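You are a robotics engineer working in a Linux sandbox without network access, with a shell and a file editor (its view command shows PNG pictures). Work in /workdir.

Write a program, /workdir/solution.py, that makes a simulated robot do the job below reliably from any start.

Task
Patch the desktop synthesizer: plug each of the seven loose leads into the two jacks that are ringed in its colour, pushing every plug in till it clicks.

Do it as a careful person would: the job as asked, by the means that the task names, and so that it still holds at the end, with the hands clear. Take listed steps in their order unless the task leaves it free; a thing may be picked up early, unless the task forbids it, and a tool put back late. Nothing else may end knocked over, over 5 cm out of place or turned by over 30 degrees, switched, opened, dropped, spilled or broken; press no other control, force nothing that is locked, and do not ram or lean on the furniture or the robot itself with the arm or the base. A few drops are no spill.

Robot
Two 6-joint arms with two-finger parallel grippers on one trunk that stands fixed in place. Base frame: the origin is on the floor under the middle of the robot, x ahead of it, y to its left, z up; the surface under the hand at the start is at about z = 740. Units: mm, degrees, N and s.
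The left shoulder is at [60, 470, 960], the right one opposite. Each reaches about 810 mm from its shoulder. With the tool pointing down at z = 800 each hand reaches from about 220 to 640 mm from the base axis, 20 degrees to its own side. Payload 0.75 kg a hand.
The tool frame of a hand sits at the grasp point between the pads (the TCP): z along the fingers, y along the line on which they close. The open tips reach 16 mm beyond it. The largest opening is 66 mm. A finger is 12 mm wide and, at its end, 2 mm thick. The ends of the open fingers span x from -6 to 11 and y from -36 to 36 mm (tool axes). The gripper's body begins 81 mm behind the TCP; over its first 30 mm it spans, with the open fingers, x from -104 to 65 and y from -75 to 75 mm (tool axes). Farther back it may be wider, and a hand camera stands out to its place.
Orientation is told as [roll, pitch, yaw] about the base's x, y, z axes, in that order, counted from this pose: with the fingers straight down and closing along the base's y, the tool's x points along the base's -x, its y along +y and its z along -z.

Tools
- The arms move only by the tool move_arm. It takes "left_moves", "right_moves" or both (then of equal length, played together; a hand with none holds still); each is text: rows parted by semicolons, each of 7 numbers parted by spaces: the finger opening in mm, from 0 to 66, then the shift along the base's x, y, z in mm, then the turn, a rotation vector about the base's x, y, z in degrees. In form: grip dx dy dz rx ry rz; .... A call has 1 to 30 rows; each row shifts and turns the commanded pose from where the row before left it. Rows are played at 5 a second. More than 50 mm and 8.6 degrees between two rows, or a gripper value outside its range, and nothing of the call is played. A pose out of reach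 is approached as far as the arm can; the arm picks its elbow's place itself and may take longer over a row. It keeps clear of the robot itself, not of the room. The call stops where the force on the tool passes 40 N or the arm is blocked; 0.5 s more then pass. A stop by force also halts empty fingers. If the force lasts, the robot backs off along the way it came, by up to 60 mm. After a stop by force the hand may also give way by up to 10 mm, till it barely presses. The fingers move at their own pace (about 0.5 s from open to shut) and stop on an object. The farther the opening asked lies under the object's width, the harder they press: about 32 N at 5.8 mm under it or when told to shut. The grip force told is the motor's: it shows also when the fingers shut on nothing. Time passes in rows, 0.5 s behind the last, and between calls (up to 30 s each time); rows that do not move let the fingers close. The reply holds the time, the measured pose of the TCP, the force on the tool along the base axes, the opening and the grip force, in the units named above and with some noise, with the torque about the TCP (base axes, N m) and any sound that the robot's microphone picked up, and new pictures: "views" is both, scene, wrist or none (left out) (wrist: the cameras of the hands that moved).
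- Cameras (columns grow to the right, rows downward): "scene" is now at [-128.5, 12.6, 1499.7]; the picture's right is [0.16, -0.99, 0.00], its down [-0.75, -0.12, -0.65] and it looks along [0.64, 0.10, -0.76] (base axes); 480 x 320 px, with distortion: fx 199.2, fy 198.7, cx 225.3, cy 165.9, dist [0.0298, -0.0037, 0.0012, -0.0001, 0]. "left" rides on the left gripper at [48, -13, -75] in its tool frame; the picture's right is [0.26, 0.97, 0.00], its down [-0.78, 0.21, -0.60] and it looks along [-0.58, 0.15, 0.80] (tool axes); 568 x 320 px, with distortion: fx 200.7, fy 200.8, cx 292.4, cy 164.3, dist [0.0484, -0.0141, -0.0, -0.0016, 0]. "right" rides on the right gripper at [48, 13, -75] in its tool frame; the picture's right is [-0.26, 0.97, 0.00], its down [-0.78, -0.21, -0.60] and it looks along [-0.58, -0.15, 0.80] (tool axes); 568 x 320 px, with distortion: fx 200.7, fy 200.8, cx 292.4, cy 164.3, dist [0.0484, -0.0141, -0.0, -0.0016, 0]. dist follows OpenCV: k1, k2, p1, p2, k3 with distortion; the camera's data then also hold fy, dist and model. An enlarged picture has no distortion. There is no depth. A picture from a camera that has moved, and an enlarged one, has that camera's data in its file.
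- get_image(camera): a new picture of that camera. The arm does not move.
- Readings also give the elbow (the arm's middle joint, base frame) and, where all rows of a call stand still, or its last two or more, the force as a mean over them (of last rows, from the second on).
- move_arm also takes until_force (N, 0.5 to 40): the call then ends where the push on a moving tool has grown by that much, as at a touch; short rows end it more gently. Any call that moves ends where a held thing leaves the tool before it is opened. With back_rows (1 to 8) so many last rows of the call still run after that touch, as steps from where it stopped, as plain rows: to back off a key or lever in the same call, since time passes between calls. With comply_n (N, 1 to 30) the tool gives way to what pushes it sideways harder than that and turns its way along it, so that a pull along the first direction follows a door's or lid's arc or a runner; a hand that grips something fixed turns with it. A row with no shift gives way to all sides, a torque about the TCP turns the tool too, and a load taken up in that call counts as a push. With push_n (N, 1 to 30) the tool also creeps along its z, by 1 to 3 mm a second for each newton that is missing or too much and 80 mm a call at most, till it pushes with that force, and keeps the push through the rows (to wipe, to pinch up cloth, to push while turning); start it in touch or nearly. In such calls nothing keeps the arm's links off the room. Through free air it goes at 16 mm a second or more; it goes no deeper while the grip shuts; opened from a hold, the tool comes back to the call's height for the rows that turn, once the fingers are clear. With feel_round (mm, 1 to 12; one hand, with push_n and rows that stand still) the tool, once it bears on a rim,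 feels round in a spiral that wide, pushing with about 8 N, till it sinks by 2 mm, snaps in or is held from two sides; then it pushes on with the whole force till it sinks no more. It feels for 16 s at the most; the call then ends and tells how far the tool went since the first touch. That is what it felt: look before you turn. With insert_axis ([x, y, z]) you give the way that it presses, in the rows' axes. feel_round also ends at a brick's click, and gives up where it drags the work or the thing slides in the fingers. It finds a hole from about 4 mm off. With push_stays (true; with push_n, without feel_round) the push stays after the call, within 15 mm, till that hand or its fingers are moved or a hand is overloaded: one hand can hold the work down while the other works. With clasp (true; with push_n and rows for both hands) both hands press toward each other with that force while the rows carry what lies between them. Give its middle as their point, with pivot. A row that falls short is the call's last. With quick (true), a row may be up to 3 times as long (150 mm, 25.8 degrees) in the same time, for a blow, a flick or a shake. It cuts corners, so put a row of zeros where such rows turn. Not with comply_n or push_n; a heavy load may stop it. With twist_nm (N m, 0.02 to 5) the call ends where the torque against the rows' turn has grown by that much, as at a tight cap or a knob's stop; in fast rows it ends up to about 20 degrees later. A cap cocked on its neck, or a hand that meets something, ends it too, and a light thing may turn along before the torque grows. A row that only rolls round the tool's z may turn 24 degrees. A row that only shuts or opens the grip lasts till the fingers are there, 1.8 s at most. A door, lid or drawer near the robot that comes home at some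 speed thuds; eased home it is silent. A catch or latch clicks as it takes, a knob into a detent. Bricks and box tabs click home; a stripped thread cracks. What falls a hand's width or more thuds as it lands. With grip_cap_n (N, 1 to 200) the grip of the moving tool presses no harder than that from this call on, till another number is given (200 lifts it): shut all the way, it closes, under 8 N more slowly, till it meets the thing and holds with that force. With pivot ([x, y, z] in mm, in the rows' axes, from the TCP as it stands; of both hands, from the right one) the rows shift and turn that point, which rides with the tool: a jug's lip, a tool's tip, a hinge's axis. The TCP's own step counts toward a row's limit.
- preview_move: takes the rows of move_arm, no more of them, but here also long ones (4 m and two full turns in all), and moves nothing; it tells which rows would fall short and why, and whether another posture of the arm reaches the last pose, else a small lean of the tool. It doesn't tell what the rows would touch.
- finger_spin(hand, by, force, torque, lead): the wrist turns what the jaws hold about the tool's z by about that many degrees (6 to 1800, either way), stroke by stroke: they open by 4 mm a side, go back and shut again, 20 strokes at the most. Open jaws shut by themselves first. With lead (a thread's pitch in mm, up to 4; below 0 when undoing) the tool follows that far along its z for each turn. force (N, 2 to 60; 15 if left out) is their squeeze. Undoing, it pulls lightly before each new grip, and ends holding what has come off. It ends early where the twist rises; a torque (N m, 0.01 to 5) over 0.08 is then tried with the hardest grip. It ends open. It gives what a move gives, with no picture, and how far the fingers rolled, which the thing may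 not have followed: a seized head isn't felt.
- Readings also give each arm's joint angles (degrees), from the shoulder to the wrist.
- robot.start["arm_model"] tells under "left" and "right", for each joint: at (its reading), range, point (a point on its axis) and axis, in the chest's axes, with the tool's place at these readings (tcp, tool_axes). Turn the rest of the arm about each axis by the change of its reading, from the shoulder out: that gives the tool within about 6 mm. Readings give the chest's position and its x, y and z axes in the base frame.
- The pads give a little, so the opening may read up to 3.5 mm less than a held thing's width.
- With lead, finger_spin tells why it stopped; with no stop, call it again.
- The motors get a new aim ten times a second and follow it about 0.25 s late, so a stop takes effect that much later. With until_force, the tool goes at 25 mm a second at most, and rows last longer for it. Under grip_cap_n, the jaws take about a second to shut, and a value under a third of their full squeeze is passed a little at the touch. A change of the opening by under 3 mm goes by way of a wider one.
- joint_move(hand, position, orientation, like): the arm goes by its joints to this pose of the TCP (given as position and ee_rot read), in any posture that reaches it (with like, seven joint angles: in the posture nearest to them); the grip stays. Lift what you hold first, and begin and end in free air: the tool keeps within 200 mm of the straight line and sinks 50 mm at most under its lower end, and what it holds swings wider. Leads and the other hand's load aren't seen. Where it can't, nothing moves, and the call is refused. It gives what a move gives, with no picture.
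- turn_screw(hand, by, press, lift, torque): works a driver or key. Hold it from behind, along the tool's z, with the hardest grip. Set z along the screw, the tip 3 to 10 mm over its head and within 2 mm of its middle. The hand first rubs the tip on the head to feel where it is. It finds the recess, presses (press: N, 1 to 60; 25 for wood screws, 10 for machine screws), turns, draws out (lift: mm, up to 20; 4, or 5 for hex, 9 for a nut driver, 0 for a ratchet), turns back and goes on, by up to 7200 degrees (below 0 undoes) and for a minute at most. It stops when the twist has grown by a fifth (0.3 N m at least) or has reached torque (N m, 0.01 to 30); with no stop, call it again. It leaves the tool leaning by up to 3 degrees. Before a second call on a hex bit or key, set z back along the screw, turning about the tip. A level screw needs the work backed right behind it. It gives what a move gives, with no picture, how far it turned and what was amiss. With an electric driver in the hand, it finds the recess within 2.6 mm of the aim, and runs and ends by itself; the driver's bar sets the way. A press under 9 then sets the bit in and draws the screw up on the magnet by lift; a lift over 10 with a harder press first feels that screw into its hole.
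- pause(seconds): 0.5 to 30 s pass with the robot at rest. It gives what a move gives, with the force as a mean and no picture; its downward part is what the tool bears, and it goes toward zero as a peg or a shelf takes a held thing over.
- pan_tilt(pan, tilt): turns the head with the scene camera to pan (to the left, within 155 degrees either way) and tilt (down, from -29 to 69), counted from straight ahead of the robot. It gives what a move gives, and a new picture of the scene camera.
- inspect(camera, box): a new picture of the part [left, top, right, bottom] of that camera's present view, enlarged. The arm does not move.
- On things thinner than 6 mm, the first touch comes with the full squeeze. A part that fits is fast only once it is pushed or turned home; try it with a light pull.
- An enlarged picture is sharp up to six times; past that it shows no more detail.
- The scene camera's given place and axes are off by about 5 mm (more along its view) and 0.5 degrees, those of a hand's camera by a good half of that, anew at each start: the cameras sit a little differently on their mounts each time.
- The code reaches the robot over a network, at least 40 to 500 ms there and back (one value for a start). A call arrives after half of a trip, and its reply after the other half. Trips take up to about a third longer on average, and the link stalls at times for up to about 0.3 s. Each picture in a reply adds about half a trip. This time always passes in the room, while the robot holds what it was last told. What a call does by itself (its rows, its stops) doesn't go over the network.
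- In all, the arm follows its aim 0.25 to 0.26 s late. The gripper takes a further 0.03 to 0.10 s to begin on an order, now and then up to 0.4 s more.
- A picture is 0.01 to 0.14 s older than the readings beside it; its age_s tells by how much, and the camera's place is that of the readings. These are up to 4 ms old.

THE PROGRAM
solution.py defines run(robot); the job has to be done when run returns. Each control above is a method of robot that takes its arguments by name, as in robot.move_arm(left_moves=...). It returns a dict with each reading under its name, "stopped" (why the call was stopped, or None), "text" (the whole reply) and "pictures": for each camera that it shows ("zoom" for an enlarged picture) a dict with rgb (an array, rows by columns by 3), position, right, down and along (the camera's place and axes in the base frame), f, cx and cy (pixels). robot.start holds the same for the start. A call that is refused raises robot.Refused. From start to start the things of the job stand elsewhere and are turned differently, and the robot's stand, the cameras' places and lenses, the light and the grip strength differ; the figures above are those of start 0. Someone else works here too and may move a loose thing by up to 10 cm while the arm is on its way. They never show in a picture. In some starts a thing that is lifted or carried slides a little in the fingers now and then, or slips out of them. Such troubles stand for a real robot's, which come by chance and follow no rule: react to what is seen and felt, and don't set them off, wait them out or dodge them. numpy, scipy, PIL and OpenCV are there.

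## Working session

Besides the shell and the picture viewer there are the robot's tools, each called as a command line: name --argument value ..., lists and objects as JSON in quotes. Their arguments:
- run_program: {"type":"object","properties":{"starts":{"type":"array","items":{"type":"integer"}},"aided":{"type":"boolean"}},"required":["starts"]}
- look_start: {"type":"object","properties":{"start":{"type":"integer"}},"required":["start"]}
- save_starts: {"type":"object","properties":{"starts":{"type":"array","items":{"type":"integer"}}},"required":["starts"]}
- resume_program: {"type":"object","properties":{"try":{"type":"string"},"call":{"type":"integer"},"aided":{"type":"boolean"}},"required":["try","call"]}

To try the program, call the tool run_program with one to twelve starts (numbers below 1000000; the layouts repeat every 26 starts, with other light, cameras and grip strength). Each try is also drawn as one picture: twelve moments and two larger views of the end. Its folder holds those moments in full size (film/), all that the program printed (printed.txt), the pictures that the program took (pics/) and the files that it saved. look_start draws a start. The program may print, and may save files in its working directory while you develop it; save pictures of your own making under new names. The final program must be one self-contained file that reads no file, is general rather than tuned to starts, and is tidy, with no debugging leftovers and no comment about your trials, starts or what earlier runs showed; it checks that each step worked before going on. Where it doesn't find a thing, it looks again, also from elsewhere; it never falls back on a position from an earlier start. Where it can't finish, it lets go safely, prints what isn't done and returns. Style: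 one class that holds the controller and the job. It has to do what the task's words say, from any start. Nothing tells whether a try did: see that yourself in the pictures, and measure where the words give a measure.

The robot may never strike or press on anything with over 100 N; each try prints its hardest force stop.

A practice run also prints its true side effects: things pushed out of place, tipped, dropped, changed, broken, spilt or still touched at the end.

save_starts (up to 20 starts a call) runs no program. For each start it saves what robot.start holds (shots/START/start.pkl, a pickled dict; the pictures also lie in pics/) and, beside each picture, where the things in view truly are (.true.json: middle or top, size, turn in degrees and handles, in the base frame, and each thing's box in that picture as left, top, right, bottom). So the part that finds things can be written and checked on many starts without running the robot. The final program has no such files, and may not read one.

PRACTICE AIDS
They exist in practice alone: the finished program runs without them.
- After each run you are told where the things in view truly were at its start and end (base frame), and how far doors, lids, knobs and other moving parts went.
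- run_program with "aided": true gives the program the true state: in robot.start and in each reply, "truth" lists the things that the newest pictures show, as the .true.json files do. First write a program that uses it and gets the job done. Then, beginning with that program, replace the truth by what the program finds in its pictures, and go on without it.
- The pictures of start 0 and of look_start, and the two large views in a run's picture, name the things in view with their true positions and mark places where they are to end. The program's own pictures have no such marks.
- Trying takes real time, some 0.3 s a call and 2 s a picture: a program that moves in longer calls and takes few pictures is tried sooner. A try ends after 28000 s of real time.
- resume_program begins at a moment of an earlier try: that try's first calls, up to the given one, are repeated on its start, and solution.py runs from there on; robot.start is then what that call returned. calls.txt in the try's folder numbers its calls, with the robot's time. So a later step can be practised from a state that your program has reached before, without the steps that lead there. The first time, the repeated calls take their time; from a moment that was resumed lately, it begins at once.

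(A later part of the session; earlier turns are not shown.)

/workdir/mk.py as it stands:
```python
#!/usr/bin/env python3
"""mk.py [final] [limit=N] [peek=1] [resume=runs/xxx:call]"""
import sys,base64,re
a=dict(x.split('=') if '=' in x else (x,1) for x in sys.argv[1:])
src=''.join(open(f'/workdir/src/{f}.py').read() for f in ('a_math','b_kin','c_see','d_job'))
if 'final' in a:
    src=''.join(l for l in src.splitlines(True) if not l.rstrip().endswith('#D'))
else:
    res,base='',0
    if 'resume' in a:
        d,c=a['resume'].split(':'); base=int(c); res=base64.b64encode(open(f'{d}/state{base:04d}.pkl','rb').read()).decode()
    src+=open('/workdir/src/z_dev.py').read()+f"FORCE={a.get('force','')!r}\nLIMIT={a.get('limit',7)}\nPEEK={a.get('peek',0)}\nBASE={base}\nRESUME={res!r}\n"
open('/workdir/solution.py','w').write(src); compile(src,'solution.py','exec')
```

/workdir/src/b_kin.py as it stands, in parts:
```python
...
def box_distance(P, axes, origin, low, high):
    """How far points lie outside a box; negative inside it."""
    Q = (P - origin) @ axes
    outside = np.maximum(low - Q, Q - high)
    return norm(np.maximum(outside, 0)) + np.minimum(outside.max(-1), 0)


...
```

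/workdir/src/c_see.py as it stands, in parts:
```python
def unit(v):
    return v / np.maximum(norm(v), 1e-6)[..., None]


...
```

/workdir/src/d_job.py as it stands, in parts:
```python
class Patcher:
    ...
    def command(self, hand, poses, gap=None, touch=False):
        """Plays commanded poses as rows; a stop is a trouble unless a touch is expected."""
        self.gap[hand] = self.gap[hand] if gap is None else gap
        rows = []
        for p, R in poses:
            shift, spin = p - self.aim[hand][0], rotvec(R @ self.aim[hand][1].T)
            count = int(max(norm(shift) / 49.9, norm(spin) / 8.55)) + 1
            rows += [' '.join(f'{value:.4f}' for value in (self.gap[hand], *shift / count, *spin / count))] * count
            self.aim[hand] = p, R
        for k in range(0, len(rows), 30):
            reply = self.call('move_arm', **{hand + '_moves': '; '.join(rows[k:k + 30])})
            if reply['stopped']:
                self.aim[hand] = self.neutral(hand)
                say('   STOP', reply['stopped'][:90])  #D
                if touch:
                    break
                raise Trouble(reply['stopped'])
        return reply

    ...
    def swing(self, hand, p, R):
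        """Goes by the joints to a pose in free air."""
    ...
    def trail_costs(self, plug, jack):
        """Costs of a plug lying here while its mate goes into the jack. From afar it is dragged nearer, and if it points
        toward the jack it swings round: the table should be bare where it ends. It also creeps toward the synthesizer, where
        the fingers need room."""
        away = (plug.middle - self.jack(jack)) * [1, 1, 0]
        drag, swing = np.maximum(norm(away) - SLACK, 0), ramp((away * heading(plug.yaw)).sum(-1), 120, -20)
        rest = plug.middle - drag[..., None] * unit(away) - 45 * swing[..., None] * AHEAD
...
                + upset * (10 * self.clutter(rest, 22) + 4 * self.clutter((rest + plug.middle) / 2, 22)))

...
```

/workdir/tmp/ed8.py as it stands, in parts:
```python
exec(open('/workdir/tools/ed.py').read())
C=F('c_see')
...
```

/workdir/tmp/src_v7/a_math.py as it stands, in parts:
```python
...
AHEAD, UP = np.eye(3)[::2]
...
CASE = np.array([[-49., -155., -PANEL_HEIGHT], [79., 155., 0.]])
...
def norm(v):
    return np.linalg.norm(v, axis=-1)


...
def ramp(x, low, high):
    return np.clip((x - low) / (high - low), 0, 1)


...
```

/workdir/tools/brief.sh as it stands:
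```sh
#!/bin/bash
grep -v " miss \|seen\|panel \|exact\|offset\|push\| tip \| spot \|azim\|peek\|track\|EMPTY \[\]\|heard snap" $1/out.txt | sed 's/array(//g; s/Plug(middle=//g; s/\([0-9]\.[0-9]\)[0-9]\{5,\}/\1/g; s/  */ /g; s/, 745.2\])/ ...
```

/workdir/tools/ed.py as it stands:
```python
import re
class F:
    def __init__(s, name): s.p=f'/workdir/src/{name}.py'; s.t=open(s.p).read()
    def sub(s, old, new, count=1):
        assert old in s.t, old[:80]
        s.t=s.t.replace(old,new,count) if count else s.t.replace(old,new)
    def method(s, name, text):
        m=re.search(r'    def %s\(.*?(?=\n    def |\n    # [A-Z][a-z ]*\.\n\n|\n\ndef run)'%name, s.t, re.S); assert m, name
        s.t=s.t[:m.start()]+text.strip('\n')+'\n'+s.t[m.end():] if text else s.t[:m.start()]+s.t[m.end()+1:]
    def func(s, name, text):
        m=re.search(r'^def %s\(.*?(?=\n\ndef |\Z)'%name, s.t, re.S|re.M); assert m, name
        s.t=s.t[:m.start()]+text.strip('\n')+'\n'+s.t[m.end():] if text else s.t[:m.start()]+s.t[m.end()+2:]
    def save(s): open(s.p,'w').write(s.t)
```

```bash
cd /workdir && for i in $(seq 1 30); do [ -f /tmp/bash_jobs.1000/f34169a598d8/rc ] && break; sleep 5; done; cat /tmp/bash_jobs.1000/f34169a598d8/stdout | head -60
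```

```text
===== 2 [476 -4] ['blue', 'orange', 'purple', 'yellow', 'white', 'red', 'green']
 PLAN 1.2 right (374,87)@110 [ 40 180 0 -24] jack 14 | pick 0.9 trail 0.0 seat [0.3 0.4]
 PLAN 1.5 right (337,70)@110 [ 40 180 0 -12] jack 3 | pick 0.4 trail 0.0 seat [1.1 1.2]
===== 4 [460 -80] ['blue', 'orange', 'purple', 'yellow', 'white', 'red', 'green']
 PLAN 0.4 right (324,-46)@100 [ 40 180 0 0] jack 14 | pick 0.1 trail 0.1 seat [0.2 0.3]
 PLAN 1.9 right (362,-34)@104 [ 40 180 0 -24] jack 3 | pick 0.9 trail 0.0 seat [1 1.1]
===== 6 [ 492 -102] ['blue', 'orange', 'purple', 'yellow', 'white', 'red', 'green']
 PLAN 1.0 right (359,-58)@90 [ 40 180 0 0] jack 14 | pick 0.3 trail 0.5 seat [0.2 0.3]
 PLAN 2.0 right (399,-57)@90 [ 40 180 0 -12] jack 3 | pick 1.0 trail 0.0 seat [1 1.1]
===== 7 [ 448 -120] ['blue', 'orange', 'purple', 'yellow', 'white', 'red', 'green']
 PLAN 1.2 right (355,-53)@90 [ 40 180 0 -12] jack 14 | pick 0.7 trail 0.4 seat [0.2 0.3]
 PLAN 1.1 right (314,-53)@90 [ 40 180 0 0] jack 3 | pick 0.1 trail 0.0 seat [1 1.1]
===== 10 [430 114] ['blue', 'orange', 'yellow', 'purple', 'white', 'red', 'green']
 PLAN 1.6 left (312,122)@90 [ 40 180 0 0] jack 14 | pick 0.1 trail 1.3 seat [0.2 0.3]
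 PLAN 4.3 left (352,126)@90 [ 35 180 -12 -12] jack 3 | pick 3.2 trail 0.0 seat [0.9 1.1]
===== 13 [ 528 -110] ['blue', 'orange', 'purple', 'yellow', 'white', 'red', 'green']
 PLAN 1.4 right (387,-150)@100 [ 40 180 0 0] jack 14 | pick 0.2 trail 0.9 seat [0.2 0.4]
 PLAN 1.9 right (427,-141)@100 [ 40 180 0 -12] jack 3 | pick 0.8 trail 0.0 seat [1.1 1.2]
===== 15 [388 20] ['blue', 'orange', 'yellow', 'purple', 'white', 'red', 'green']
 PLAN 2.6 right (296,27)@100 [ 25 180 0 -12] jack 14 via (282,87)@94 [ 25 180 0 0] HANG | pick 0.5 travel 0.0 
 PLAN 1.1 right (304,-187)@-86 [ 40 180 0 0] jack 3 | pick 0.0 trail 0.0 seat [1.1 1.2]
===== 16 [500 -28] ['blue', 'orange', 'purple', 'yellow', 'white', 'red', 'green']
 PLAN 2.1 left (421,140)@100 [ 35 180 -12 -24] jack 14 | pick 1.4 trail 0.3 seat [0.3 0.5]
 PLAN 5.8 left (397,111)@126 [ 0 180 0 0] jack 3 via (403,75)@44 [ 0 180 0 0] | pick 2.2 travel 0.2 lay 0.0 tu
===== 17 [498 -8] ['blue', 'orange', 'purple', 'yellow', 'white', 'red', 'green']
 PLAN 1.4 right (354,-52)@100 [ 40 180 0 0] jack 14 | pick 0.1 trail 1.1 seat [0.3 0.4]
 PLAN 1.6 right (393,-46)@100 [ 40 180 0 -12] jack 3 | pick 0.5 trail 0.0 seat [1.1 1.3]
===== 18 [452 0] ['blue', 'orange', 'purple', 'yellow', 'white', 'red', 'green']
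 PLAN 1.9 right (314,-15)@84 [ 40 180 0 12] jack 14 | pick 0.4 trail 1.2 seat [0.3 0.4]
 PLAN 1.4 right (354,-18)@86 [ 40 180 0 0] jack 3 | pick 0.3 trail 0.0 seat [1.1 1.2]
===== 20 [ 438 -100] ['blue', 'purple', 'orange', 'yellow', 'white', 'red', 'green']
 PLAN 0.5 right (294,-58)@90 [ 40 180 0 0] jack 14 | pick 0.0 trail 0.2 seat [0.2 0.3]
 PLAN 1.1 right (334,-57)@90 [ 40 180 0 0] jack 3 | pick 0.1 trail 0.0 seat [1 1.1]
===== 21 [440 -60] ['blue', 'orange', 'yellow', 'purple', 'white', 'red', 'green']
 PLAN 2.2 right (316,40)@80 [ 25 180 0 0] jack 14 via (316,109)@93 [ 25 180 0 0] HANG | pick 0.2 travel 0.0 la
 PLAN 1.1 right (330,-166)@-87 [ 40 180 0 0] jack 3 | pick 0.0 trail 0.0 seat [1 1.1]
===== 22 [404 30] ['blue', 'orange', 'purple', 'yellow', 'white', 'red', 'green']
 PLAN 2.9 right (297,25)@90 [ 35 180 0 12] jack 14 via (285,166)@98 [ 35 180 0 0] HANG | pick 0.3 travel 0.1 l
 PLAN 1.3 left (321,-107)@-82 [ 35 180 0 0] jack 3 | pick 0.2 trail 0.0 seat [1 1.1]
===== 23 [388 -16] ['blue', 'orange', 'purple', 'yellow', 'white', 'red', 'green']
 PLAN 2.8 right (288,9)@80 [ 25 180 0 12] jack 14 via (282,51)@94 [ 25 180 0 0] HANG | pick 0.3 travel 0.0 lay
 PLAN 1.1 right (304,-223)@-86 [ 40 180 0 0] jack 3 | pick 0.0 trail 0.0 seat [1 1.1]
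===== 24 [458 108] ['blue', 'orange', 'purple', 'yellow', 'white', 'red', 'green']
 PLAN 2.0 left (317,62)@77 [ 35 180 0 -12] jack 14 | pick 0.3 trail 1.4 seat [0.2 0.3]
 PLAN 1.7 right (356,53)@80 [ 40 180 0 0] jack 3 | pick 0.7 trail 0.0 seat [1 1.3]
===== 25 [478 -82] ['blue', 'orange', 'purple', 'yellow', 'white', 'red', 'green']
 PLAN 1.8 right (338,-171)@68 [ 40 180 0 0] jack 14 | pick 0.3 trail 1.3 seat [0.2 0.3]
 PLAN 1.2 right (375,-187)@67 [ 40 180 0 0] jack 3 | pick 0.2 trail 0.0 seat [1 1.1]

7
```

```bash
cd /workdir && python3 - <<'EOF'
exec(open('/workdir/tools/ed.py').read())
D=F('d_job')
D.sub('''        rest = plug.middle - drag[..., None] * unit(away) - 45 * swing[..., None] * AHEAD
        upset, room = np.maximum(ramp(drag, 0, 40), swing), box_distance(rest, *self.panel, *CASE)
        return (swing ** 2 + (drag / 110) ** 2 + 4 * ramp(room, 62, 38) ** 2
''','''        dragged, upset = plug.middle - drag[..., None] * unit(away), np.maximum(ramp(drag, 0, 40), swing)
        rest = dragged - 45 * swing[..., None] * AHEAD
        return (swing ** 2 + (drag / 110) ** 2 + 4 * ramp(box_distance(dragged, *self.panel, *CASE), 62, 36) ** 2
''')
D.save()
EOF
./mk.py peek=1; (OMP_NUM_THREADS=1 python3 tools/t_plan.py 6 > tmp/p1.txt 2>&1 &  OMP_NUM_THREADS=1 python3 tools/t_plan.py 10 > tmp/p2.txt 2>&1; wait); cat tmp/p1.txt tmp/p2.txt | sed 's/\.\([], ]\)/\1/g; s/  */ /g' | grep -v "^[a-z]* [0-9]$" | cut -c1-110; cp -r src tmp/src_v8
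```

```text
===== 6 [ 492 -102] ['blue', 'orange', 'purple', 'yellow', 'white', 'red', 'green']
 PLAN 2.4 right (399,-57)@90 [ 40 180 0 -12] jack 14 | pick 1.0 trail 1.2 seat [0.2 0.3]
 PLAN 1.3 right (359,-58)@90 [ 40 180 0 0] jack 3 | pick 0.3 trail 0.0 seat [1 1.1]
 PLAN 2.6 left (550,282)@0 [ 40 180 0 12] jack 12 via (377,-127)@-90 [ 40 180 0 0] HANG | pick 0.2 travel 1.0 
 PLAN 2.8 left (403,107)@122 [ 0 180 0 0] jack None via (392,48)@90 [ 0 180 0 0] | pick 0.0 travel 0.0 lay 0.0
 PLAN 0.2 right (392,48)@90 [ 40 180 0 0] jack 15 | pick 0.0 trail 0.0 seat [0.2 0.3]
 PLAN 8.2 left (566,126)@-10 [ 35 180 0 0] jack None via (362,-152)@-90 [ 35 180 12 0] HANG | pick 0.0 travel 
 PLAN 3.0 right (362,-152)@-90 [ 15 180 0 0] jack 6 via (377,-277)@-90 [ 15 180 0 0] HANG | pick 0.1 travel 0.
 PLAN 0.6 right (377,-2)@90 [ 40 180 0 0] jack 16 | pick 0.4 trail 0.0 seat [0.2 0.3]
 PLAN 0.9 left (583,250)@0 [ 40 180 0 12] jack 10 | pick 0.4 trail 0.2 seat [0.3 0.5]
 PLAN 4.8 left (574,189)@73 [ 15 180 -12 0] jack None via (407,123)@75 [ 15 180 0 0] | pick 0.6 travel 0.0 lay
 PLAN 1.0 right (407,123)@75 [ 40 180 0 0] jack 13 | pick 0.1 trail 0.0 seat [0.9 1.3]
 PLAN 2.9 right (410,-394)@170 [-15 180 0 -24] jack 17 via (377,-302)@120 [-15 180 0 0] | pick 1.5 travel 0.0 
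 PLAN 3.5 right (416,-408)@-117 [ 0 180 0 0] jack 8 via (392,-352)@-90 [ 0 180 0 0] | pick 1.4 travel 0.0 lay 
 PLAN 5.0 right (391,-499)@-155 [ 15 180 12 24] jack 11 via (377,73)@90 [ 15 180 0 0] HANG | pick 1.5 travel 0
 PLAN 1.1 right (377,-202)@-90 [ 40 180 0 0] jack 0 | pick 0.0 trail 0.0 seat [1.1 1.2]
 PLAN 3.1 right (396,-312)@-167 [ 0 180 0 12] jack 5 via (377,-252)@120 [ 0 180 0 0] | pick 0.2 travel 0.3 lay
 PLAN 2.4 right (411,-333)@-107 [ 35 180 0 24] jack 1 | pick 1.2 trail 0.0 seat [1.1 1.2]
===== 10 [430 114] ['blue', 'orange', 'yellow', 'purple', 'white', 'red', 'green']
 PLAN 2.2 left (312,122)@90 [ 40 180 0 0] jack 14 via (315,-61)@-90 [ 40 180 0 0] HANG | pick 0.1 travel 0.4 l
 PLAN 1.0 left (315,214)@90 [ 40 180 0 0] jack 3 | pick 0.0 trail 0.0 seat [0.9 1.1]
 PLAN 2.5 left (446,474)@-10 [ 40 180 0 -12] jack 12 via (315,39)@-90 [ 40 180 0 0] HANG | pick 0.6 travel 0.1
 PLAN 0.8 left (315,314)@90 [ 40 180 0 0] jack 15 | pick 0.0 trail 0.0 seat [0.8 1 ]
 PLAN 1.8 left (537,309)@0 [ 40 180 0 -12] jack 10 | pick 1.6 trail 0.1 seat [0.1 0.3]
 PLAN 2.0 left (535,349)@0 [ 40 180 0 0] jack 13 | pick 0.7 trail 0.0 seat [1.3 1.7]
 PLAN 2.9 left (461,378)@-20 [ 40 180 0 -12] jack 16 via (315,-111)@-90 [ 40 180 0 0] HANG | pick 0.2 travel 0
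 PLAN 1.0 left (315,164)@90 [ 40 180 0 0] jack 6 | pick 0.0 trail 0.0 seat [1 1.1]
 PLAN 2.0 right (342,-248)@160 [ 0 180 0 0] jack 17 via (315,14)@105 [ 0 180 0 0] HANG | pick 0.2 travel 0.2 l
 PLAN 3.4 right (397,-209)@-105 [ 0 180 12 0] jack 8 via (375,-161)@-75 [ 0 180 0 0] | pick 1.4 travel 0.1 lay
 PLAN 10.4 right (363,-384)@-170 [-35 0 -12 12] jack None via (330,-61)@-90 [-35 0 0 0] HANG | pick 0.6 travel
 PLAN 2.5 left (330,214)@90 [ 15 180 0 0] jack 11 via (315,314)@90 [ 15 180 0 0] HANG | pick 0.0 travel 0.0 la
 PLAN 1.0 left (315,39)@-90 [ 40 180 0 0] jack 0 | pick 0.1 trail 0.0 seat [1 1.2]
 PLAN 7.2 right (457,-134)@-180 [-35 0 0 0] jack None via (315,-111)@-90 [-35 0 0 0] HANG | pick 0.0 travel 0.
 PLAN 1.0 left (315,164)@90 [ 40 180 0 0] jack 5 | pick 0.0 trail 0.0 seat [1 1.1]
 PLAN 1.3 left (315,-111)@-90 [ 40 180 0 0] jack 1 | pick 0.1 trail 0.0 seat [1.1 1.3]
```

run_program --starts '[143,145,146,147,148,149,150,151]'

```text
start 143: the program ran to its end; ended at 1113 s after 760 calls; force stops 0; side effects: none; picture: runs/037_start143/film.png
truly, at the start (base frame, mm): yellow bay lead middle [507.0, 222.0, 750.0]; yellow jack plug middle [589.0, 258.0, 745.0], turned -22.0 degrees; yellow jack plug middle [596.0, 218.0, 745.0], turned -21.0 degrees; green bay lead middle [564.0, -361.0, 750.0]; green jack plug middle [480.0, -329.0, 745.0], turned 113.0 degrees; green jack plug middle [503.0, -296.0, 745.0], turned 116.0 degrees; blue bay lead middle [406.0, -219.0, 744.0]; blue jack plug middle [367.0, -138.0, 745.0], turned 65.0 degrees; blue jack plug middle [406.0, -129.0, 745.0], turned 79.0 degrees; purple bay lead middle [415.0, 73.0, 743.0]; purple jack plug middle [483.0, 130.0, 745.0], turned 4.0 degrees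; purple jack plug middle [502.0, 95.0, 745.0], turned 16.0 degrees; orange bay lead middle [413.0, 270.0, 751.0]; orange jack plug middle [485.0, 322.0, 745.0], turned -4.0 degrees; orange jack plug middle [501.0, 285.0, 745.0], turned -2.0 degrees; white bay lead middle [577.0, -455.0, 744.0]
truly, at the end (base frame, mm): red bay lead middle [512.0, 0.0, 803.0]; red jack plug middle [529.0, -43.0, 792.0], turned -46.0 degrees; yellow bay lead middle [515.0, -61.0, 811.0]; yellow jack plug middle [531.0, -13.0, 792.0], turned -77.0 degrees; yellow jack plug middle [525.0, -104.0, 793.0], turned -138.0 degrees; green bay lead middle [481.0, -66.0, 810.0]; green jack plug middle [482.0, -131.0, 792.0], turned 14.0 degrees; green jack plug middle [489.0, -11.0, 792.0], turned 20.0 degrees; blue bay lead middle [517.0, -121.0, 806.0]; blue jack plug middle [523.0, -133.0, 792.0], turned 8.0 degrees; blue jack plug middle [486.0, -71.0, 792.0], turned -8.0 degrees; purple bay lead middle [520.0, -164.0, 818.0]; purple jack plug middle [480.0, -160.0, 792.0], turned -20.0 degrees; purple jack plug middle [520.0, -193.0, 792.0], turned 22.0 degrees; orange bay lead middle [517.0, -96.0, 807.0]; orange jack plug middle [522.0, -163.0, 792.0], turned 180.0 degrees
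orange lead: the jack is out of reach with this hold
white lead: the fingers do not hold the plug
All seven leads are plugged in.
 760 == end t=1110.9 real=2598 seated=[0, 1, 3, 5, 6, 8, 10, 11, 12, 13, 14, 15, 16, 17]

start 145: the program ran to its end; ended at 1038 s after 676 calls; force stops 0; side effects: none; picture: runs/037_start145/film.png
truly, at the start (base frame, mm): red bay lead middle [417.0, -442.0, 744.0]; red jack plug middle [328.0, -447.0, 745.0], turned 133.0 degrees; red jack plug middle [334.0, -407.0, 745.0], turned 146.0 degrees; yellow bay lead middle [385.0, 241.0, 744.0]; yellow jack plug middle [474.0, 254.0, 745.0], turned -31.0 degrees; yellow jack plug middle [470.0, 214.0, 745.0], turned -27.0 degrees; green bay lead middle [488.0, -186.0, 750.0]; green jack plug middle [417.0, -242.0, 745.0], turned 173.0 degrees; green jack plug middle [401.0, -205.0, 745.0], turned 174.0 degrees; blue bay lead middle [289.0, -55.0, 744.0]; blue jack plug middle [258.0, 29.0, 745.0], turned 59.0 degrees; blue jack plug middle [298.0, 34.0, 745.0], turned 73.0 degrees; purple bay lead middle [281.0, 263.0, 743.0]; purple jack plug middle [368.0, 288.0, 745.0], turned -16.0 degrees; purple jack plug middle [369.0, 248.0, 745.0], turned -20.0 degrees; orange bay lead middle [333.0, 375.0, 751.0]
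truly, at the end (base frame, mm): red bay lead middle [380.0, 115.0, 807.0]; red jack plug middle [403.0, 85.0, 792.0], turned -160.0 degrees; yellow bay lead middle [398.0, 77.0, 805.0]; yellow jack plug middle [408.0, 25.0, 792.0], turned 104.0 degrees; yellow jack plug middle [401.0, 115.0, 792.0], turned 2.0 degrees; green bay lead middle [360.0, 57.0, 805.0]; green jack plug middle [359.0, 111.0, 792.0], turned -141.0 degrees; green jack plug middle [369.0, -8.0, 792.0], turned 50.0 degrees; blue bay lead middle [389.0, 27.0, 802.0]; blue jack plug middle [364.0, 52.0, 792.0], turned -176.0 degrees; blue jack plug middle [411.0, -5.0, 792.0], turned 34.0 degrees; purple bay lead middle [389.0, -60.0, 803.0]; purple jack plug middle [371.0, -38.0, 792.0], turned 31.0 degrees; purple jack plug middle [415.0, -65.0, 792.0], turned -67.0 degrees; orange bay lead middle [417.0, 2.0, 811.0]; orange jack plug middle [413.0, -35.0, 792.0], turned -2.0 degrees
white lead: stopped in row 9 (right hand): the held thing left the tool; the commanded pose is now the measure
All seven leads are plugged in.
 676 == end t=1035.7 real=2431 seated=[0, 1, 3, 5, 6, 8, 10, 11, 12, 13, 14, 15, 16, 17]

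start 146: the program ran to its end; ended at 1034 s after 851 calls; force stops 2, the hardest at 40 N; side effects: voice white a on the floor; voice white b on the floor; picture: runs/037_start146/film.png
truly, at the start (base frame, mm): red bay lead middle [479.0, -452.0, 744.0]; red jack plug middle [390.0, -442.0, 745.0], turned 123.0 degrees; red jack plug middle [403.0, -404.0, 745.0], turned 137.0 degrees; yellow bay lead middle [491.0, 243.0, 750.0]; yellow jack plug middle [579.0, 260.0, 745.0], turned -35.0 degrees; yellow jack plug middle [577.0, 220.0, 745.0], turned -34.0 degrees; green bay lead middle [484.0, -245.0, 750.0]; green jack plug middle [399.0, -274.0, 745.0], turned 153.0 degrees; green jack plug middle [395.0, -234.0, 745.0], turned 154.0 degrees; blue bay lead middle [419.0, 53.0, 744.0]; blue jack plug middle [381.0, 134.0, 745.0], turned 64.0 degrees; blue jack plug middle [420.0, 143.0, 745.0], turned 78.0 degrees; purple bay lead middle [315.0, 208.0, 730.0]; purple jack plug middle [396.0, 232.0, 745.0], turned 16.0 degrees; purple jack plug middle [400.0, 192.0, 745.0], turned -6.0 degrees; orange bay lead middle [493.0, 382.0, 751.0]
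truly, at the end (base frame, mm): red bay lead middle [498.0, 34.0, 816.0]; yellow bay lead middle [502.0, 9.0, 804.0]; yellow jack plug middle [522.0, 61.0, 792.0], turned -53.0 degrees; yellow jack plug middle [520.0, -29.0, 792.0], turned -88.0 degrees; green bay lead middle [481.0, -29.0, 824.0]; green jack plug middle [477.0, -58.0, 792.0], turned 42.0 degrees; blue bay lead middle [502.0, -31.0, 803.0]; blue jack plug middle [519.0, -59.0, 792.0], turned 43.0 degrees; blue jack plug middle [479.0, 2.0, 792.0], turned 44.0 degrees; purple bay lead middle [494.0, -97.0, 808.0]; purple jack plug middle [517.0, -119.0, 792.0], turned -25.0 degrees; purple jack plug middle [476.0, -88.0, 792.0], turned -56.0 degrees; orange bay lead middle [479.0, -50.0, 801.0]; orange jack plug middle [518.0, -89.0, 792.0], turned 40.0 degrees; orange jack plug middle [521.0, 1.0, 792.0], turned 138.0 degrees; white bay lead middle [351.0, 23.0, 6.0]
white lead: stopped in row 6 (right hand): the force on the tool passed its limit at 40 N (the readings are fr
white lead: no loose plug is to be seen
white lead: no loose plug is to be seen
white lead: no loose plug is to be seen
white lead: no loose plug is to be seen
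Not fully plugged in: white
 851 == end t=1032.2 real=2434 seated=[0, 1, 3, 5, 6, 10, 11, 12, 13, 14, 15, 16]

start 147: the program ran to its end; ended at 1035 s after 638 calls; force stops 0; side effects: none; picture: runs/037_start147/film.png
truly, at the start (base frame, mm): red bay lead middle [520.0, -485.0, 744.0]; red jack plug middle [430.0, -485.0, 745.0], turned 129.0 degrees; red jack plug middle [439.0, -446.0, 745.0], turned 143.0 degrees; yellow bay lead middle [356.0, 272.0, 750.0]; yellow jack plug middle [442.0, 294.0, 745.0], turned -31.0 degrees; yellow jack plug middle [444.0, 254.0, 745.0], turned -170.0 degrees; green bay lead middle [553.0, -299.0, 745.0]; green jack plug middle [468.0, -270.0, 745.0], turned 104.0 degrees; green jack plug middle [489.0, -235.0, 745.0], turned 114.0 degrees; blue bay lead middle [384.0, -125.0, 744.0]; blue jack plug middle [353.0, -41.0, 745.0], turned 60.0 degrees; blue jack plug middle [392.0, -35.0, 745.0], turned 74.0 degrees; purple bay lead middle [470.0, 232.0, 743.0]; purple jack plug middle [559.0, 228.0, 745.0], turned -27.0 degrees; purple jack plug middle [549.0, 189.0, 745.0], turned -19.0 degrees; orange bay lead middle [481.0, 367.0, 751.0]
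truly, at the end (base frame, mm): red bay lead middle [485.0, 100.0, 809.0]; yellow bay lead middle [497.0, 28.0, 807.0]; yellow jack plug middle [515.0, -3.0, 792.0], turned 35.0 degrees; yellow jack plug middle [525.0, 87.0, 792.0], turned 170.0 degrees; green bay lead middle [473.0, -7.0, 820.0]; green jack plug middle [483.0, 91.0, 793.0], turned -7.0 degrees; green jack plug middle [470.0, -28.0, 792.0], turned -90.0 degrees; blue bay lead middle [496.0, -2.0, 801.0]; blue jack plug middle [512.0, -32.0, 792.0], turned 22.0 degrees; blue jack plug middle [476.0, 32.0, 792.0], turned 4.0 degrees; purple bay lead middle [485.0, -79.0, 804.0]; purple jack plug middle [467.0, -58.0, 792.0], turned -57.0 degrees; purple jack plug middle [505.0, -92.0, 792.0], turned -137.0 degrees; orange bay lead middle [512.0, -21.0, 811.0]; orange jack plug middle [508.0, -62.0, 792.0], turned -25.0 degrees; white bay lead middle [486.0, -129.0, 806.0]
All seven leads are plugged in.
 638 == end t=1031.2 real=2186 seated=[0, 1, 3, 5, 6, 8, 10, 11, 12, 13, 14, 15, 16, 17]

start 148: the program ran to its end; ended at 934 s after 770 calls; force stops 1, the hardest at 40 N; side effects: none; picture: runs/037_start148/film.png
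truly, at the start (base frame, mm): red bay lead middle [477.0, -457.0, 744.0]; red jack plug middle [398.0, -408.0, 745.0], turned 120.0 degrees; red jack plug middle [432.0, -381.0, 745.0], turned 125.0 degrees; yellow bay lead middle [449.0, 324.0, 750.0]; yellow jack plug middle [536.0, 345.0, 745.0], turned -32.0 degrees; yellow jack plug middle [536.0, 305.0, 745.0], turned -31.0 degrees; green bay lead middle [514.0, -278.0, 751.0]; green jack plug middle [434.0, -243.0, 745.0], turned 118.0 degrees; green jack plug middle [456.0, -209.0, 745.0], turned 142.0 degrees; blue bay lead middle [324.0, -100.0, 744.0]; blue jack plug middle [314.0, -11.0, 745.0], turned 46.0 degrees; blue jack plug middle [353.0, -15.0, 745.0], turned 59.0 degrees; purple bay lead middle [432.0, 224.0, 743.0]; purple jack plug middle [513.0, 261.0, 745.0], turned -10.0 degrees; purple jack plug middle [522.0, 222.0, 745.0], turned 1.0 degrees; orange bay lead middle [336.0, 439.0, 751.0]
truly, at the end (base frame, mm): red bay lead middle [436.0, 104.0, 806.0]; yellow bay lead middle [464.0, 53.0, 805.0]; yellow jack plug middle [463.0, 90.0, 792.0], turned -77.0 degrees; yellow jack plug middle [469.0, 0.0, 792.0], turned -102.0 degrees; green bay lead middle [423.0, 29.0, 808.0]; green jack plug middle [429.0, -33.0, 792.0], turned 47.0 degrees; green jack plug middle [421.0, 87.0, 792.0], turned 62.0 degrees; blue bay lead middle [447.0, 14.0, 802.0]; blue jack plug middle [425.0, 27.0, 793.0], turned -110.0 degrees; blue jack plug middle [471.0, -30.0, 792.0], turned 68.0 degrees; purple bay lead middle [441.0, -79.0, 814.0]; purple jack plug middle [431.0, -63.0, 795.0], turned -76.0 degrees; purple jack plug middle [475.0, -90.0, 792.0], turned -74.0 degrees; orange bay lead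 middle [475.0, -7.0, 840.0]; orange jack plug middle [473.0, -60.0, 792.0], turned 83.0 degrees; orange jack plug middle [467.0, 30.0, 792.0], turned -42.0 degrees
orange lead: the fingers do not hold the plug
orange lead: the fingers do not hold the plug
All seven leads are plugged in.
 770 == end t=933.7 real=2382 seated=[0, 1, 3, 5, 6, 8, 10, 11, 12, 13, 14, 15, 16, 17]

start 149: the program ran to its end; ended at 1114 s after 855 calls; force stops 2, the hardest at 48 N; side effects: none; picture: runs/037_start149/film.png
truly, at the start (base frame, mm): red bay lead middle [402.0, -575.0, 744.0]; red jack plug middle [324.0, -620.0, 745.0], turned 160.0 degrees; red jack plug middle [312.0, -581.0, 745.0], turned 173.0 degrees; yellow bay lead middle [349.0, 127.0, 743.0]; yellow jack plug middle [433.0, 160.0, 745.0], turned -10.0 degrees; yellow jack plug middle [439.0, 120.0, 745.0], turned -6.0 degrees; green bay lead middle [458.0, -333.0, 750.0]; green jack plug middle [370.0, -348.0, 745.0], turned 151.0 degrees; green jack plug middle [373.0, -309.0, 745.0], turned 155.0 degrees; blue bay lead middle [243.0, -109.0, 744.0]; blue jack plug middle [250.0, -19.0, 745.0], turned 74.0 degrees; purple bay lead middle [233.0, 140.0, 743.0]; purple jack plug middle [321.0, 123.0, 745.0], turned -46.0 degrees; purple jack plug middle [305.0, 86.0, 745.0], turned -34.0 degrees; orange bay lead middle [318.0, 258.0, 751.0]; orange jack plug middle [402.0, 288.0, 745.0], turned -19.0 degrees
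truly, at the end (base frame, mm): red bay lead middle [344.0, -14.0, 805.0]; red jack plug middle [338.0, 15.0, 792.0], turned 52.0 degrees; yellow bay lead middle [368.0, -32.0, 824.0]; yellow jack plug middle [371.0, -108.0, 794.0], turned 36.0 degrees; yellow jack plug middle [378.0, -18.0, 792.0], turned -96.0 degrees; green bay lead middle [319.0, -78.0, 802.0]; green jack plug middle [328.0, -135.0, 792.0], turned -180.0 degrees; blue bay lead middle [366.0, -130.0, 805.0]; purple bay lead middle [356.0, -193.0, 806.0]; purple jack plug middle [325.0, -165.0, 792.0], turned 176.0 degrees; purple jack plug middle [365.0, -198.0, 792.0], turned 109.0 degrees; orange bay lead middle [364.0, -107.0, 811.0]; orange jack plug middle [374.0, -78.0, 792.0], turned -83.0 degrees; orange jack plug middle [367.0, -168.0, 792.0], turned -122.0 degrees; white bay lead middle [345.0, -243.0, 801.0]; white jack plug middle [363.0, -228.0, 794.0], turned 106.0 degrees
red lead: no hand can take its plug
red lead: no hand can take its plug
green lead: the plug is not where it was seen
green lead: the plug is not where it was seen
red lead: the rings do not show clearly
red lead: the rings do not show clearly
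All seven leads are plugged in.
 855 == end t=1112.7 real=3166 seated=[0, 1, 3, 5, 6, 8, 10, 11, 12, 13, 14, 15, 16, 17]

start 150: the program ran to its end; ended at 1101 s after 736 calls; force stops 1, the hardest at 40 N; side effects: none; picture: runs/037_start150/film.png
truly, at the start (base frame, mm): red bay lead middle [483.0, -522.0, 744.0]; red jack plug middle [409.0, -574.0, 745.0], turned 165.0 degrees; red jack plug middle [394.0, -537.0, 745.0], turned 179.0 degrees; yellow bay lead middle [449.0, 162.0, 750.0]; yellow jack plug middle [520.0, 217.0, 745.0], turned -7.0 degrees; yellow jack plug middle [536.0, 181.0, 745.0], turned -6.0 degrees; green bay lead middle [425.0, -302.0, 750.0]; green jack plug middle [352.0, -353.0, 745.0], turned 170.0 degrees; green jack plug middle [337.0, -316.0, 745.0], turned 172.0 degrees; blue bay lead middle [333.0, -150.0, 744.0]; blue jack plug middle [313.0, -63.0, 745.0], turned 52.0 degrees; blue jack plug middle [353.0, -63.0, 745.0], turned 66.0 degrees; purple bay lead middle [271.0, 65.0, 734.0]; purple jack plug middle [357.0, 72.0, 745.0], turned 2.0 degrees; purple jack plug middle [353.0, 32.0, 745.0], turned -8.0 degrees; orange bay lead middle [284.0, 284.0, 748.0]
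truly, at the end (base frame, mm): red bay lead middle [452.0, -32.0, 809.0]; red jack plug middle [481.0, -51.0, 792.0], turned -20.0 degrees; yellow bay lead middle [481.0, -61.0, 809.0]; yellow jack plug middle [482.0, -111.0, 792.0], turned -100.0 degrees; green bay lead middle [449.0, -87.0, 813.0]; green jack plug middle [440.0, -142.0, 792.0], turned 80.0 degrees; blue bay lead middle [451.0, -127.0, 803.0]; blue jack plug middle [482.0, -141.0, 792.0], turned 10.0 degrees; blue jack plug middle [439.0, -81.0, 792.0], turned -80.0 degrees; purple bay lead middle [439.0, -186.0, 807.0]; purple jack plug middle [440.0, -172.0, 794.0], turned 69.0 degrees; purple jack plug middle [483.0, -201.0, 792.0], turned 57.0 degrees; orange bay lead middle [463.0, -107.0, 802.0]; orange jack plug middle [482.0, -171.0, 792.0], turned 149.0 degrees; orange jack plug middle [481.0, -81.0, 792.0], turned -65.0 degrees; white bay lead middle [482.0, -254.0, 803.0]
orange lead: the fingers do not hold the plug
white lead: the plug does not show clearly
All seven leads are plugged in.
 736 == end t=1098.2 real=2429 seated=[0, 1, 3, 5, 6, 8, 10, 11, 12, 13, 14, 15, 16, 17]

start 151: the program ran to its end; ended at 889 s after 619 calls; force stops 1, the hardest at 40 N; side effects: none; picture: runs/037_start151/film.png
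truly, at the start (base frame, mm): red bay lead middle [484.0, -495.0, 744.0]; red jack plug middle [394.0, -488.0, 745.0], turned 126.0 degrees; red jack plug middle [406.0, -450.0, 745.0], turned 139.0 degrees; yellow bay lead middle [444.0, 185.0, 749.0]; yellow jack plug middle [526.0, 224.0, 745.0], turned -24.0 degrees; yellow jack plug middle [534.0, 185.0, 745.0], turned -20.0 degrees; green bay lead middle [425.0, -297.0, 750.0]; green jack plug middle [336.0, -310.0, 745.0], turned 142.0 degrees; green jack plug middle [340.0, -270.0, 745.0], turned 144.0 degrees; blue bay lead middle [333.0, -48.0, 744.0]; blue jack plug middle [321.0, 41.0, 745.0], turned 47.0 degrees; blue jack plug middle [360.0, 38.0, 745.0], turned 61.0 degrees; purple bay lead middle [363.0, 205.0, 743.0]; purple jack plug middle [451.0, 221.0, 745.0], turned -25.0 degrees; purple jack plug middle [450.0, 193.0, 745.0], turned -7.0 degrees; orange bay lead middle [454.0, 270.0, 744.0]
truly, at the end (base frame, mm): red bay lead middle [418.0, 19.0, 808.0]; yellow bay lead middle [448.0, -15.0, 811.0]; yellow jack plug middle [458.0, 27.0, 792.0], turned -1.0 degrees; yellow jack plug middle [463.0, -63.0, 795.0], turned -103.0 degrees; green bay lead middle [426.0, -42.0, 811.0]; green jack plug middle [423.0, -95.0, 794.0], turned 78.0 degrees; blue bay lead middle [466.0, -64.0, 811.0]; blue jack plug middle [465.0, -93.0, 794.0], turned 41.0 degrees; blue jack plug middle [420.0, -36.0, 792.0], turned 82.0 degrees; purple bay lead middle [445.0, -122.0, 811.0]; purple jack plug middle [469.0, -153.0, 792.0], turned 74.0 degrees; purple jack plug middle [425.0, -125.0, 792.0], turned -60.0 degrees; orange bay lead middle [451.0, -69.0, 804.0]; orange jack plug middle [467.0, -123.0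, 792.0], turned 169.0 degrees; white bay lead middle [458.0, -209.0, 799.0]; white jack plug middle [428.0, -185.0, 792.0], turned 53.0 degrees
All seven leads are plugged in.
 619 == end t=887.5 real=2024 seated=[0, 1, 3, 5, 6, 8, 10, 11, 12, 13, 14, 15, 16, 17]
```

```bash
cd /workdir; grep "push\|heard\|PLAN\|EMPTY \[[0-9]" runs/037_start151/out.txt | sed 's/\.\([], ]\)/\1/g; s/  */ /g; s/ move_arm//' | awk '/PLAN/{print substr($0,1,70); next} /heard/{print; h=1; next} {if(h>0){print "   " $0; h++; if(h>2)h=0} else last=$0}' | cut -c1-90 | head -70
```

```text
 18 PLAN 2.12 right (331,41)@85 [ 25 180 0 0] jack 14 via (330,105)@93
 54 heard snap
    54 push 15 0 [ -1.4 -0.8 -13.6] [-0.4, -1.6, 18.1]
    55 push 21 0 [ -2 -0.7 -14.8] [-1.6, 0.1, 26.8]
 63 PLAN 1.94 right (336,-193)@-120 [ 40 180 0 24] jack 3 | pick 0.9 t
 84 heard snap
    84 push 11 0 [ -3.1 -1 -14.2] [2.6, 3.9, 8.5]
    85 push 17 0 [ -3 -0.9 -14.7] [-2.9, -3.0, 21.6]
 94 PLAN 2.23 left (528,343)@35 [ 40 180 0 0] jack 12 via (343,-145)@-
 129 heard snap
    129 push 11 0 [ -0.7 1 -13.3] [3.4, -2.9, 12.1]
    130 push 17 0 [ -0.6 0.8 -14.3] [-0.4, 1.3, 20.7]
 138 PLAN 1.61 right (346,134)@120 [ 35 180 -12 -24] jack 15 | pick 1.
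 159 heard snap
    159 push 11 0 [ -1.1 -1.2 -14.4] [1.6, 1.9, 12.5]
    160 push 17 0 [ -0.7 -0.2 -15.6] [-3.3, -2.0, 24.4]
 169 PLAN 0.31 left (540,229)@10 [ 40 180 0 0] jack 10 | pick 0.0 trai
 191 heard snap
    191 push 15 0 [ -2.7 0.6 -14.4] [1.1, 2.5, 19.5]
    192 push 21 0 [ -5.5 2.4 -23.3] [0.8, 1.6, 19.8]
 208 PLAN 4.88 left (547,170)@30 [ 15 180 0 0] jack None via (343,131)
 228 PLAN 1.09 right (348,129)@100 [ 40 180 0 -12] jack 13 | pick 0.2 
 250 heard snap
    250 push 15 0 [ -2.3 -0 -13.2] [-1.4, -0.1, 19.2]
    251 push 21 0 [ -2.9 0.4 -14.1] [-1.2, -0.3, 23.6]
 260 PLAN 4.07 left (459,196)@0 [ 40 180 0 0] jack 6 via (329,-170)@-8
 295 heard snap
    295 push 11 0 [ -0.6 0.7 -13.5] [2.4, -5.5, 11.9]
    296 push 17 0 [ -0.7 0.2 -14.3] [-1.1, -1.5, 22.8]
 304 PLAN 1.02 right (344,75)@120 [ 40 180 0 -24] jack 16 | pick 0.9 t
 325 heard snap
    325 push 11 0 [ -2.5 -2.1 -14.6] [0.7, -0.3, 13.0]
    326 push 17 0 [ -2.3 -2.3 -16.4] [-4.3, -2.7, 20.7]
 335 PLAN 3.73 right (380,-355)@-180 [-15 0 12 0] jack None via (332,-
 355 PLAN 1.14 right (329,-231)@146 [ 40 180 0 -24] jack 17 | pick 0.7
 376 heard snap
    376 push 11 0 [ -2.6 -1.4 -14.4] [-0.9, -1.0, 10.7]
    377 push 17 0 [ -1.7 -0.5 -15.7] [-3.5, -0.3, 24.7]
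 385 PLAN 4.59 right (383,-340)@-130 [ 15 180 12 0] jack 8 via (318,-2
 443 heard snap
    443 push 11 0 [ -3.3 -2.1 -14.1] [4.0, 3.5, 9.1]
    444 push 17 0 [ -2.7 -1.1 -16.4] [-0.5, -0.8, 22.2]
 453 PLAN 7.17 right (417,-454)@160 [-35 0 0 0] jack None via (345,-19
 482 PLAN 1.34 left (344,106)@70 [ 40 180 0 0] jack 11 | pick 0.1 trai
 503 heard snap
    503 push 11 0 [ -1 -0.5 -13.8] [1.4, -3.6, 14.3]
    504 push 17 0 [ -1.3 -1.1 -14.2] [-0.1, -0.1, 22.9]
 512 PLAN 1.46 right (334,-175)@-90 [ 40 180 0 0] jack 0 | pick 0.4 tr
 533 heard snap
    533 push 11 0 [ -1.4 -1.1 -14 ] [-1.3, -2.2, 12.1]
    534 push 17 0 [ -1.4 -0.4 -15 ] [-4.7, -4.9, 21.9]
 543 PLAN 3.41 right (353,-278)@-180 [ 15 180 12 12] jack 1 via (329,1
 578 heard snap
    578 push 11 0 [ -1.7 -0.9 -14.3] [0.2, 1.9, 10.2]
    579 push 17 0 [ -1.5 -0.4 -14.7] [-1.2, 0.6, 22.1]
 587 PLAN 2.43 right (355,-181)@-90 [ 40 180 0 12] jack 5 | pick 1.1 t
 610 heard snap
    610 push 20 0 [ -2.9 -0 -16.7] [1.0, 0.0, 24.8]
    611 push 26 0 [ -6.3 1.3 -23.4] [4.9, 2.4, 27.5]
```

```bash
cd /workdir && tools/brief.sh runs/037_start146 150 | sed -n '/== white/,/== red/p' | head -20; awk '/== white/{f=1} f' runs/037_start146/out.txt | head -32 | tail -24 | cut -c1-150; ls runs/037_start146/p04* runs/037_start146/s04*
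```

```text
 437 == white t=565.1
 440 PLAN 3.6 right (477,-305)@-180 [-15 0 0 0] jack None via (377,-42)@89 [-15 0 0 0] HANG | pick 0.1 travel 0.4 lay 0.0 turn 0.0 bare 0.1 move 1.1 p
 453 MATE [-21 7 0] 0.65
 457 LAID [ 373.7 -315.1 742.5] -90.67
 460 heard thud, thud
 461 == white t=608.3
 493 PLAN 11.5 right (679,-381)@107 [-15 180 -12 12] jack 17 via (362,-42)@89 [-15 180 0 0] HANG | pick 9.3 travel 0.2 lay 0.0 turn 0.0 bare 0.1 move 
 495 STOP  6 (right hand):  at 40 N (the reading
white lead:  6 (right hand):  at 40 N 
 497 == white t=635.7
 536 PLAN inf None None None jack None | None
 536 == white t=658.8
 575 PLAN inf None None None jack None | None
 575 == red t=683.3
 771 == white t=981.6
 810 PLAN inf None None None jack None | None
 810 == white t=1006.7
 849 PLAN inf None None None jack None | None
 849 == pass t=1032.2
 851 == end t=1032.2
 447    spot [ 479.8 -317.8  750.4] 178.72 pitch 21.24 agree 0.88 mount [ 2.4 -0.5 -5.8]
 447    exact [ 2.4 -0.8 -4.3] pitch 3.17 count 85
 447    offset [  2.  -12.1   0.3]
 448     miss [ 0.2 -0.5  2.5] [  22.6   32.   109.   -13.3   25.7 -145.9] [-2.6, -1.6, 11.7]
 449    gap 10.7
 450     miss [0.3 0.4 0.6] [  19.8   11.6   48.    -0.4  100.7 -149.6] [-10.1, -2.6, -10.7]
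 452     miss [ 1.9 -0.1  0.5] [ 16.9  -4.7  84.8   0.2  99.9 -37.2] [1.2, -0.1, 2.5]
 453    MATE [-21.   7.   0.] 0.65
 454     miss [-0.   1.4  0.3] [ 19.6  12.6  78.    0.2  99.7 -37.1] [0.5, 0.6, 2.5]
 455   peek down
 456     miss [ 0.4 -0.  -1.9] [ 55.8  58.   51.   -8.5  83.8 -31.6] [-7.6, -12.9, 1.2]
 457   peek laid
 457    LAID [ 373.7 -315.1  742.5] -90.67
 458     miss [-0.5  0.9  2. ] [ 55.9  60.2  50.9  -8.5  81.7 -31.2] [-4.3, -4.6, 7.6]
 460    heard thud, thud move_arm
 460     miss [-1.3  3.5 -4.2] [ 56.9  33.1  58.2  -8.6  82.7 -30.8] [2.7, 3.1, -3.0]
 461 == white t=608.3 real=1492 seated=[3, 6, 10, 12, 13, 14, 15, 16]
 463   track [ 0.  0. -0.] [-0. -0.  0.] 408
 463   EMPTY []
 464   seen white [(0.37, array([ 657., -632.,  745.]), -26)]
 472   seen white [(0.42, array([ 518., -722.,  745.]), 165)]
 479   seen white [(0.37, array([452., 489., 745.]), -137)]
 486   seen white [(0.42, array([678., 299., 745.]), -117)]
 493   seen white [(0.5, array([ 681., -392.,  745.]), 107), (0.43, array([ 686., -452.,  745.]), -90)]
runs/037_start146/p0455.jpg
runs/037_start146/p0457.jpg
runs/037_start146/s0411.jpg
runs/037_start146/s0439.jpg
runs/037_start146/s0463.jpg
runs/037_start146/s0478.jpg
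runs/037_start146/s0485.jpg
runs/037_start146/s0492.jpg
runs/037_start146/s0499.jpg
```

```bash
cd /workdir && python3 - <<'EOF'
import cv2, numpy as np
r='runs/037_start146/'
a=[cv2.imread(r+f) for f in ('p0455.jpg','p0457.jpg')]
a=[cv2.resize(i[110:300,100:420],None,fx=2,fy=2,interpolation=cv2.INTER_CUBIC) for i in a]
b=cv2.imread(r+'s0439.jpg')[85:]; b=cv2.resize(b,(640,int(b.shape[0]*640/b.shape[1])))
b=np.pad(b,((0,380-b.shape[0]),(0,0),(0,0)))
cv2.imwrite('tmp/a.png',np.hstack([b]+a))
EOF
grep -m1 "panel \[" runs/037_start146/out.txt | cut -c1-60
```

```text
   5 panel [494. -18. 783.] -1.5 {0: 'red', 1: 'green', 3: '
```

View /workdir/tmp/a.png

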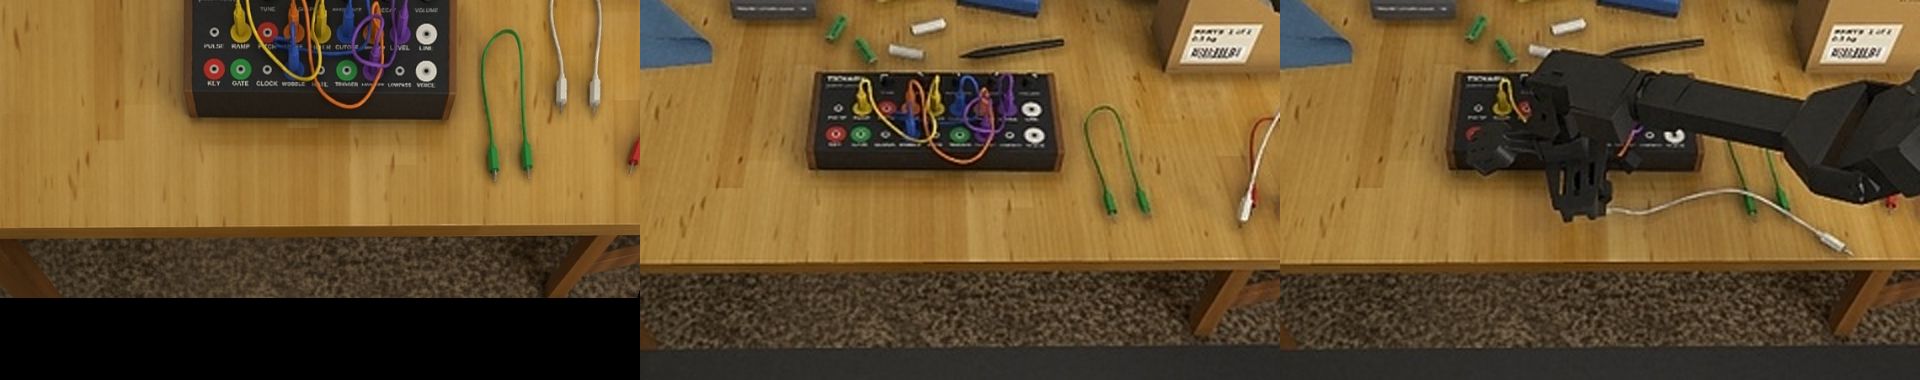

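```bash
cd /workdir && cat > tools/t_laid.py <<'EOF'
exec(open('/workdir/tools/lib.py').read())
import re
rows=[]
for d in sorted(glob.glob('runs/03[4-9]_*')+glob.glob('runs/04*_*')):
    try: L=open(d+'/out.txt').read().split('\n')
    except: continue
    pl=[l for l in L if ' panel [' in l]
    if not pl: continue
    px,py=[float(x) for x in re.findall(r'-?[\d.]+',pl[0].split('[')[1].split(']')[0])][:2]
    s=sorted(glob.glob(d+'/s0*.jpg'))
    im=cv2.imread(s[0])[::-1,::-1,::-1].astype(float); x0=max(px-260,200)
    if im.shape[1]>800: continue
    wood=np.median(im[int(px-110-x0):int(px-70-x0)].reshape(-1,3),0)
    bare=(unit(im)@unit(wood)>np.cos(np.radians(5)))&(norm(im)>0.7*norm(wood))
    edge=x0+np.argmax(bare.mean(1)>0.5)
    plan=None
    for i,l in enumerate(L):
        if 'PLAN' in l: plan=l
        if 'LAID' in l:
            m=np.array([float(x) for x in re.findall(r'-?[\d.]+',l.split('[')[1].split(']')[0])])
            nxt=[k for k in L[i:] if ' seen ' in k][:1]
            if not nxt: continue
            seen=[(float(a),float(b),float(c)) for a,b,c in re.findall(r'\((\d\.\d+), array\(\[\s*(-?\d+)\.,\s*(-?\d+)\.',nxt[0])]
            seen=[q for q in seen if q[0]>0.5 and abs(q[2]-m[1])<150]
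            none='jack None' in plan
            if seen:
                q=min(seen,key=lambda q:abs(q[2]-m[1])); rows.append((none,m[0]-edge,q[1]-m[0],q[1]-edge,d[5:],l[:4]))
            else: rows.append((none,m[0]-edge,np.nan,np.nan,d[5:],l[:4]))
    print(d[5:],round(px),round(edge),end=' | ')
print()
for none in (True,False):
    R=np.array([r[1:4] for r in rows if r[0]==none]); ok=np.isfinite(R[:,1])
    print(none,len(R),ok.sum(),'planned margin',np.percentile(R[:,0],[0,10,50,90]),'dev',np.percentile(R[ok,1],[0,10,25,50,75,90,100]),'margin',np.sort(R[ok,2])[:12])
print([ (r[4],r[5],round(r[1])) for r in rows if not np.isfinite(r[2])])
EOF
python3 tools/t_laid.py
```

```text
035_start13 500 319 | 035_start39 506 324 | 035_start65 528 341 | 035_start91 502 320 | 036_start79 428 223 | 036_start80 468 270 | 036_start82 470 280 | 036_start84 492 332 | 036_start85 446 277 | 036_start86 450 267 | 036_start88 438 277 | 036_start90 406 225 | 037_start143 518 334 | 037_start145 406 237 | 037_start146 494 319 | 037_start147 502 331 | 037_start148 452 271 | 037_start149 354 225 | 037_start150 450 262 | 037_start151 458 281 | 
True 39 37 planned margin [ 43.1   51.5   62.4  118.42] dev [-41.   -21.92 -11.1   -0.9    9.6   18.66 138.4 ] margin [20. 34. 36. 39. 42. 45. 50. 50. 53. 53. 55. 55.]
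False 74 67 planned margin [ 28.3   44.6   65.3  114.31] dev [-34.9  -15.94  -5.5   10.6   24.95  44.04  82.8 ] margin [20. 25. 33. 33. 33. 36. 39. 39. 44. 49. 49. 50.]
[('035_start91', '  41', 56), ('036_start85', ' 357', 28), ('036_start85', ' 374', 30), ('036_start88', ' 174', 59), ('036_start90', ' 743', 111), ('037_start146', ' 105', 55), ('037_start146', ' 457', 55), ('037_start149', '  49', 62), ('037_start149', ' 482', 186)]
```

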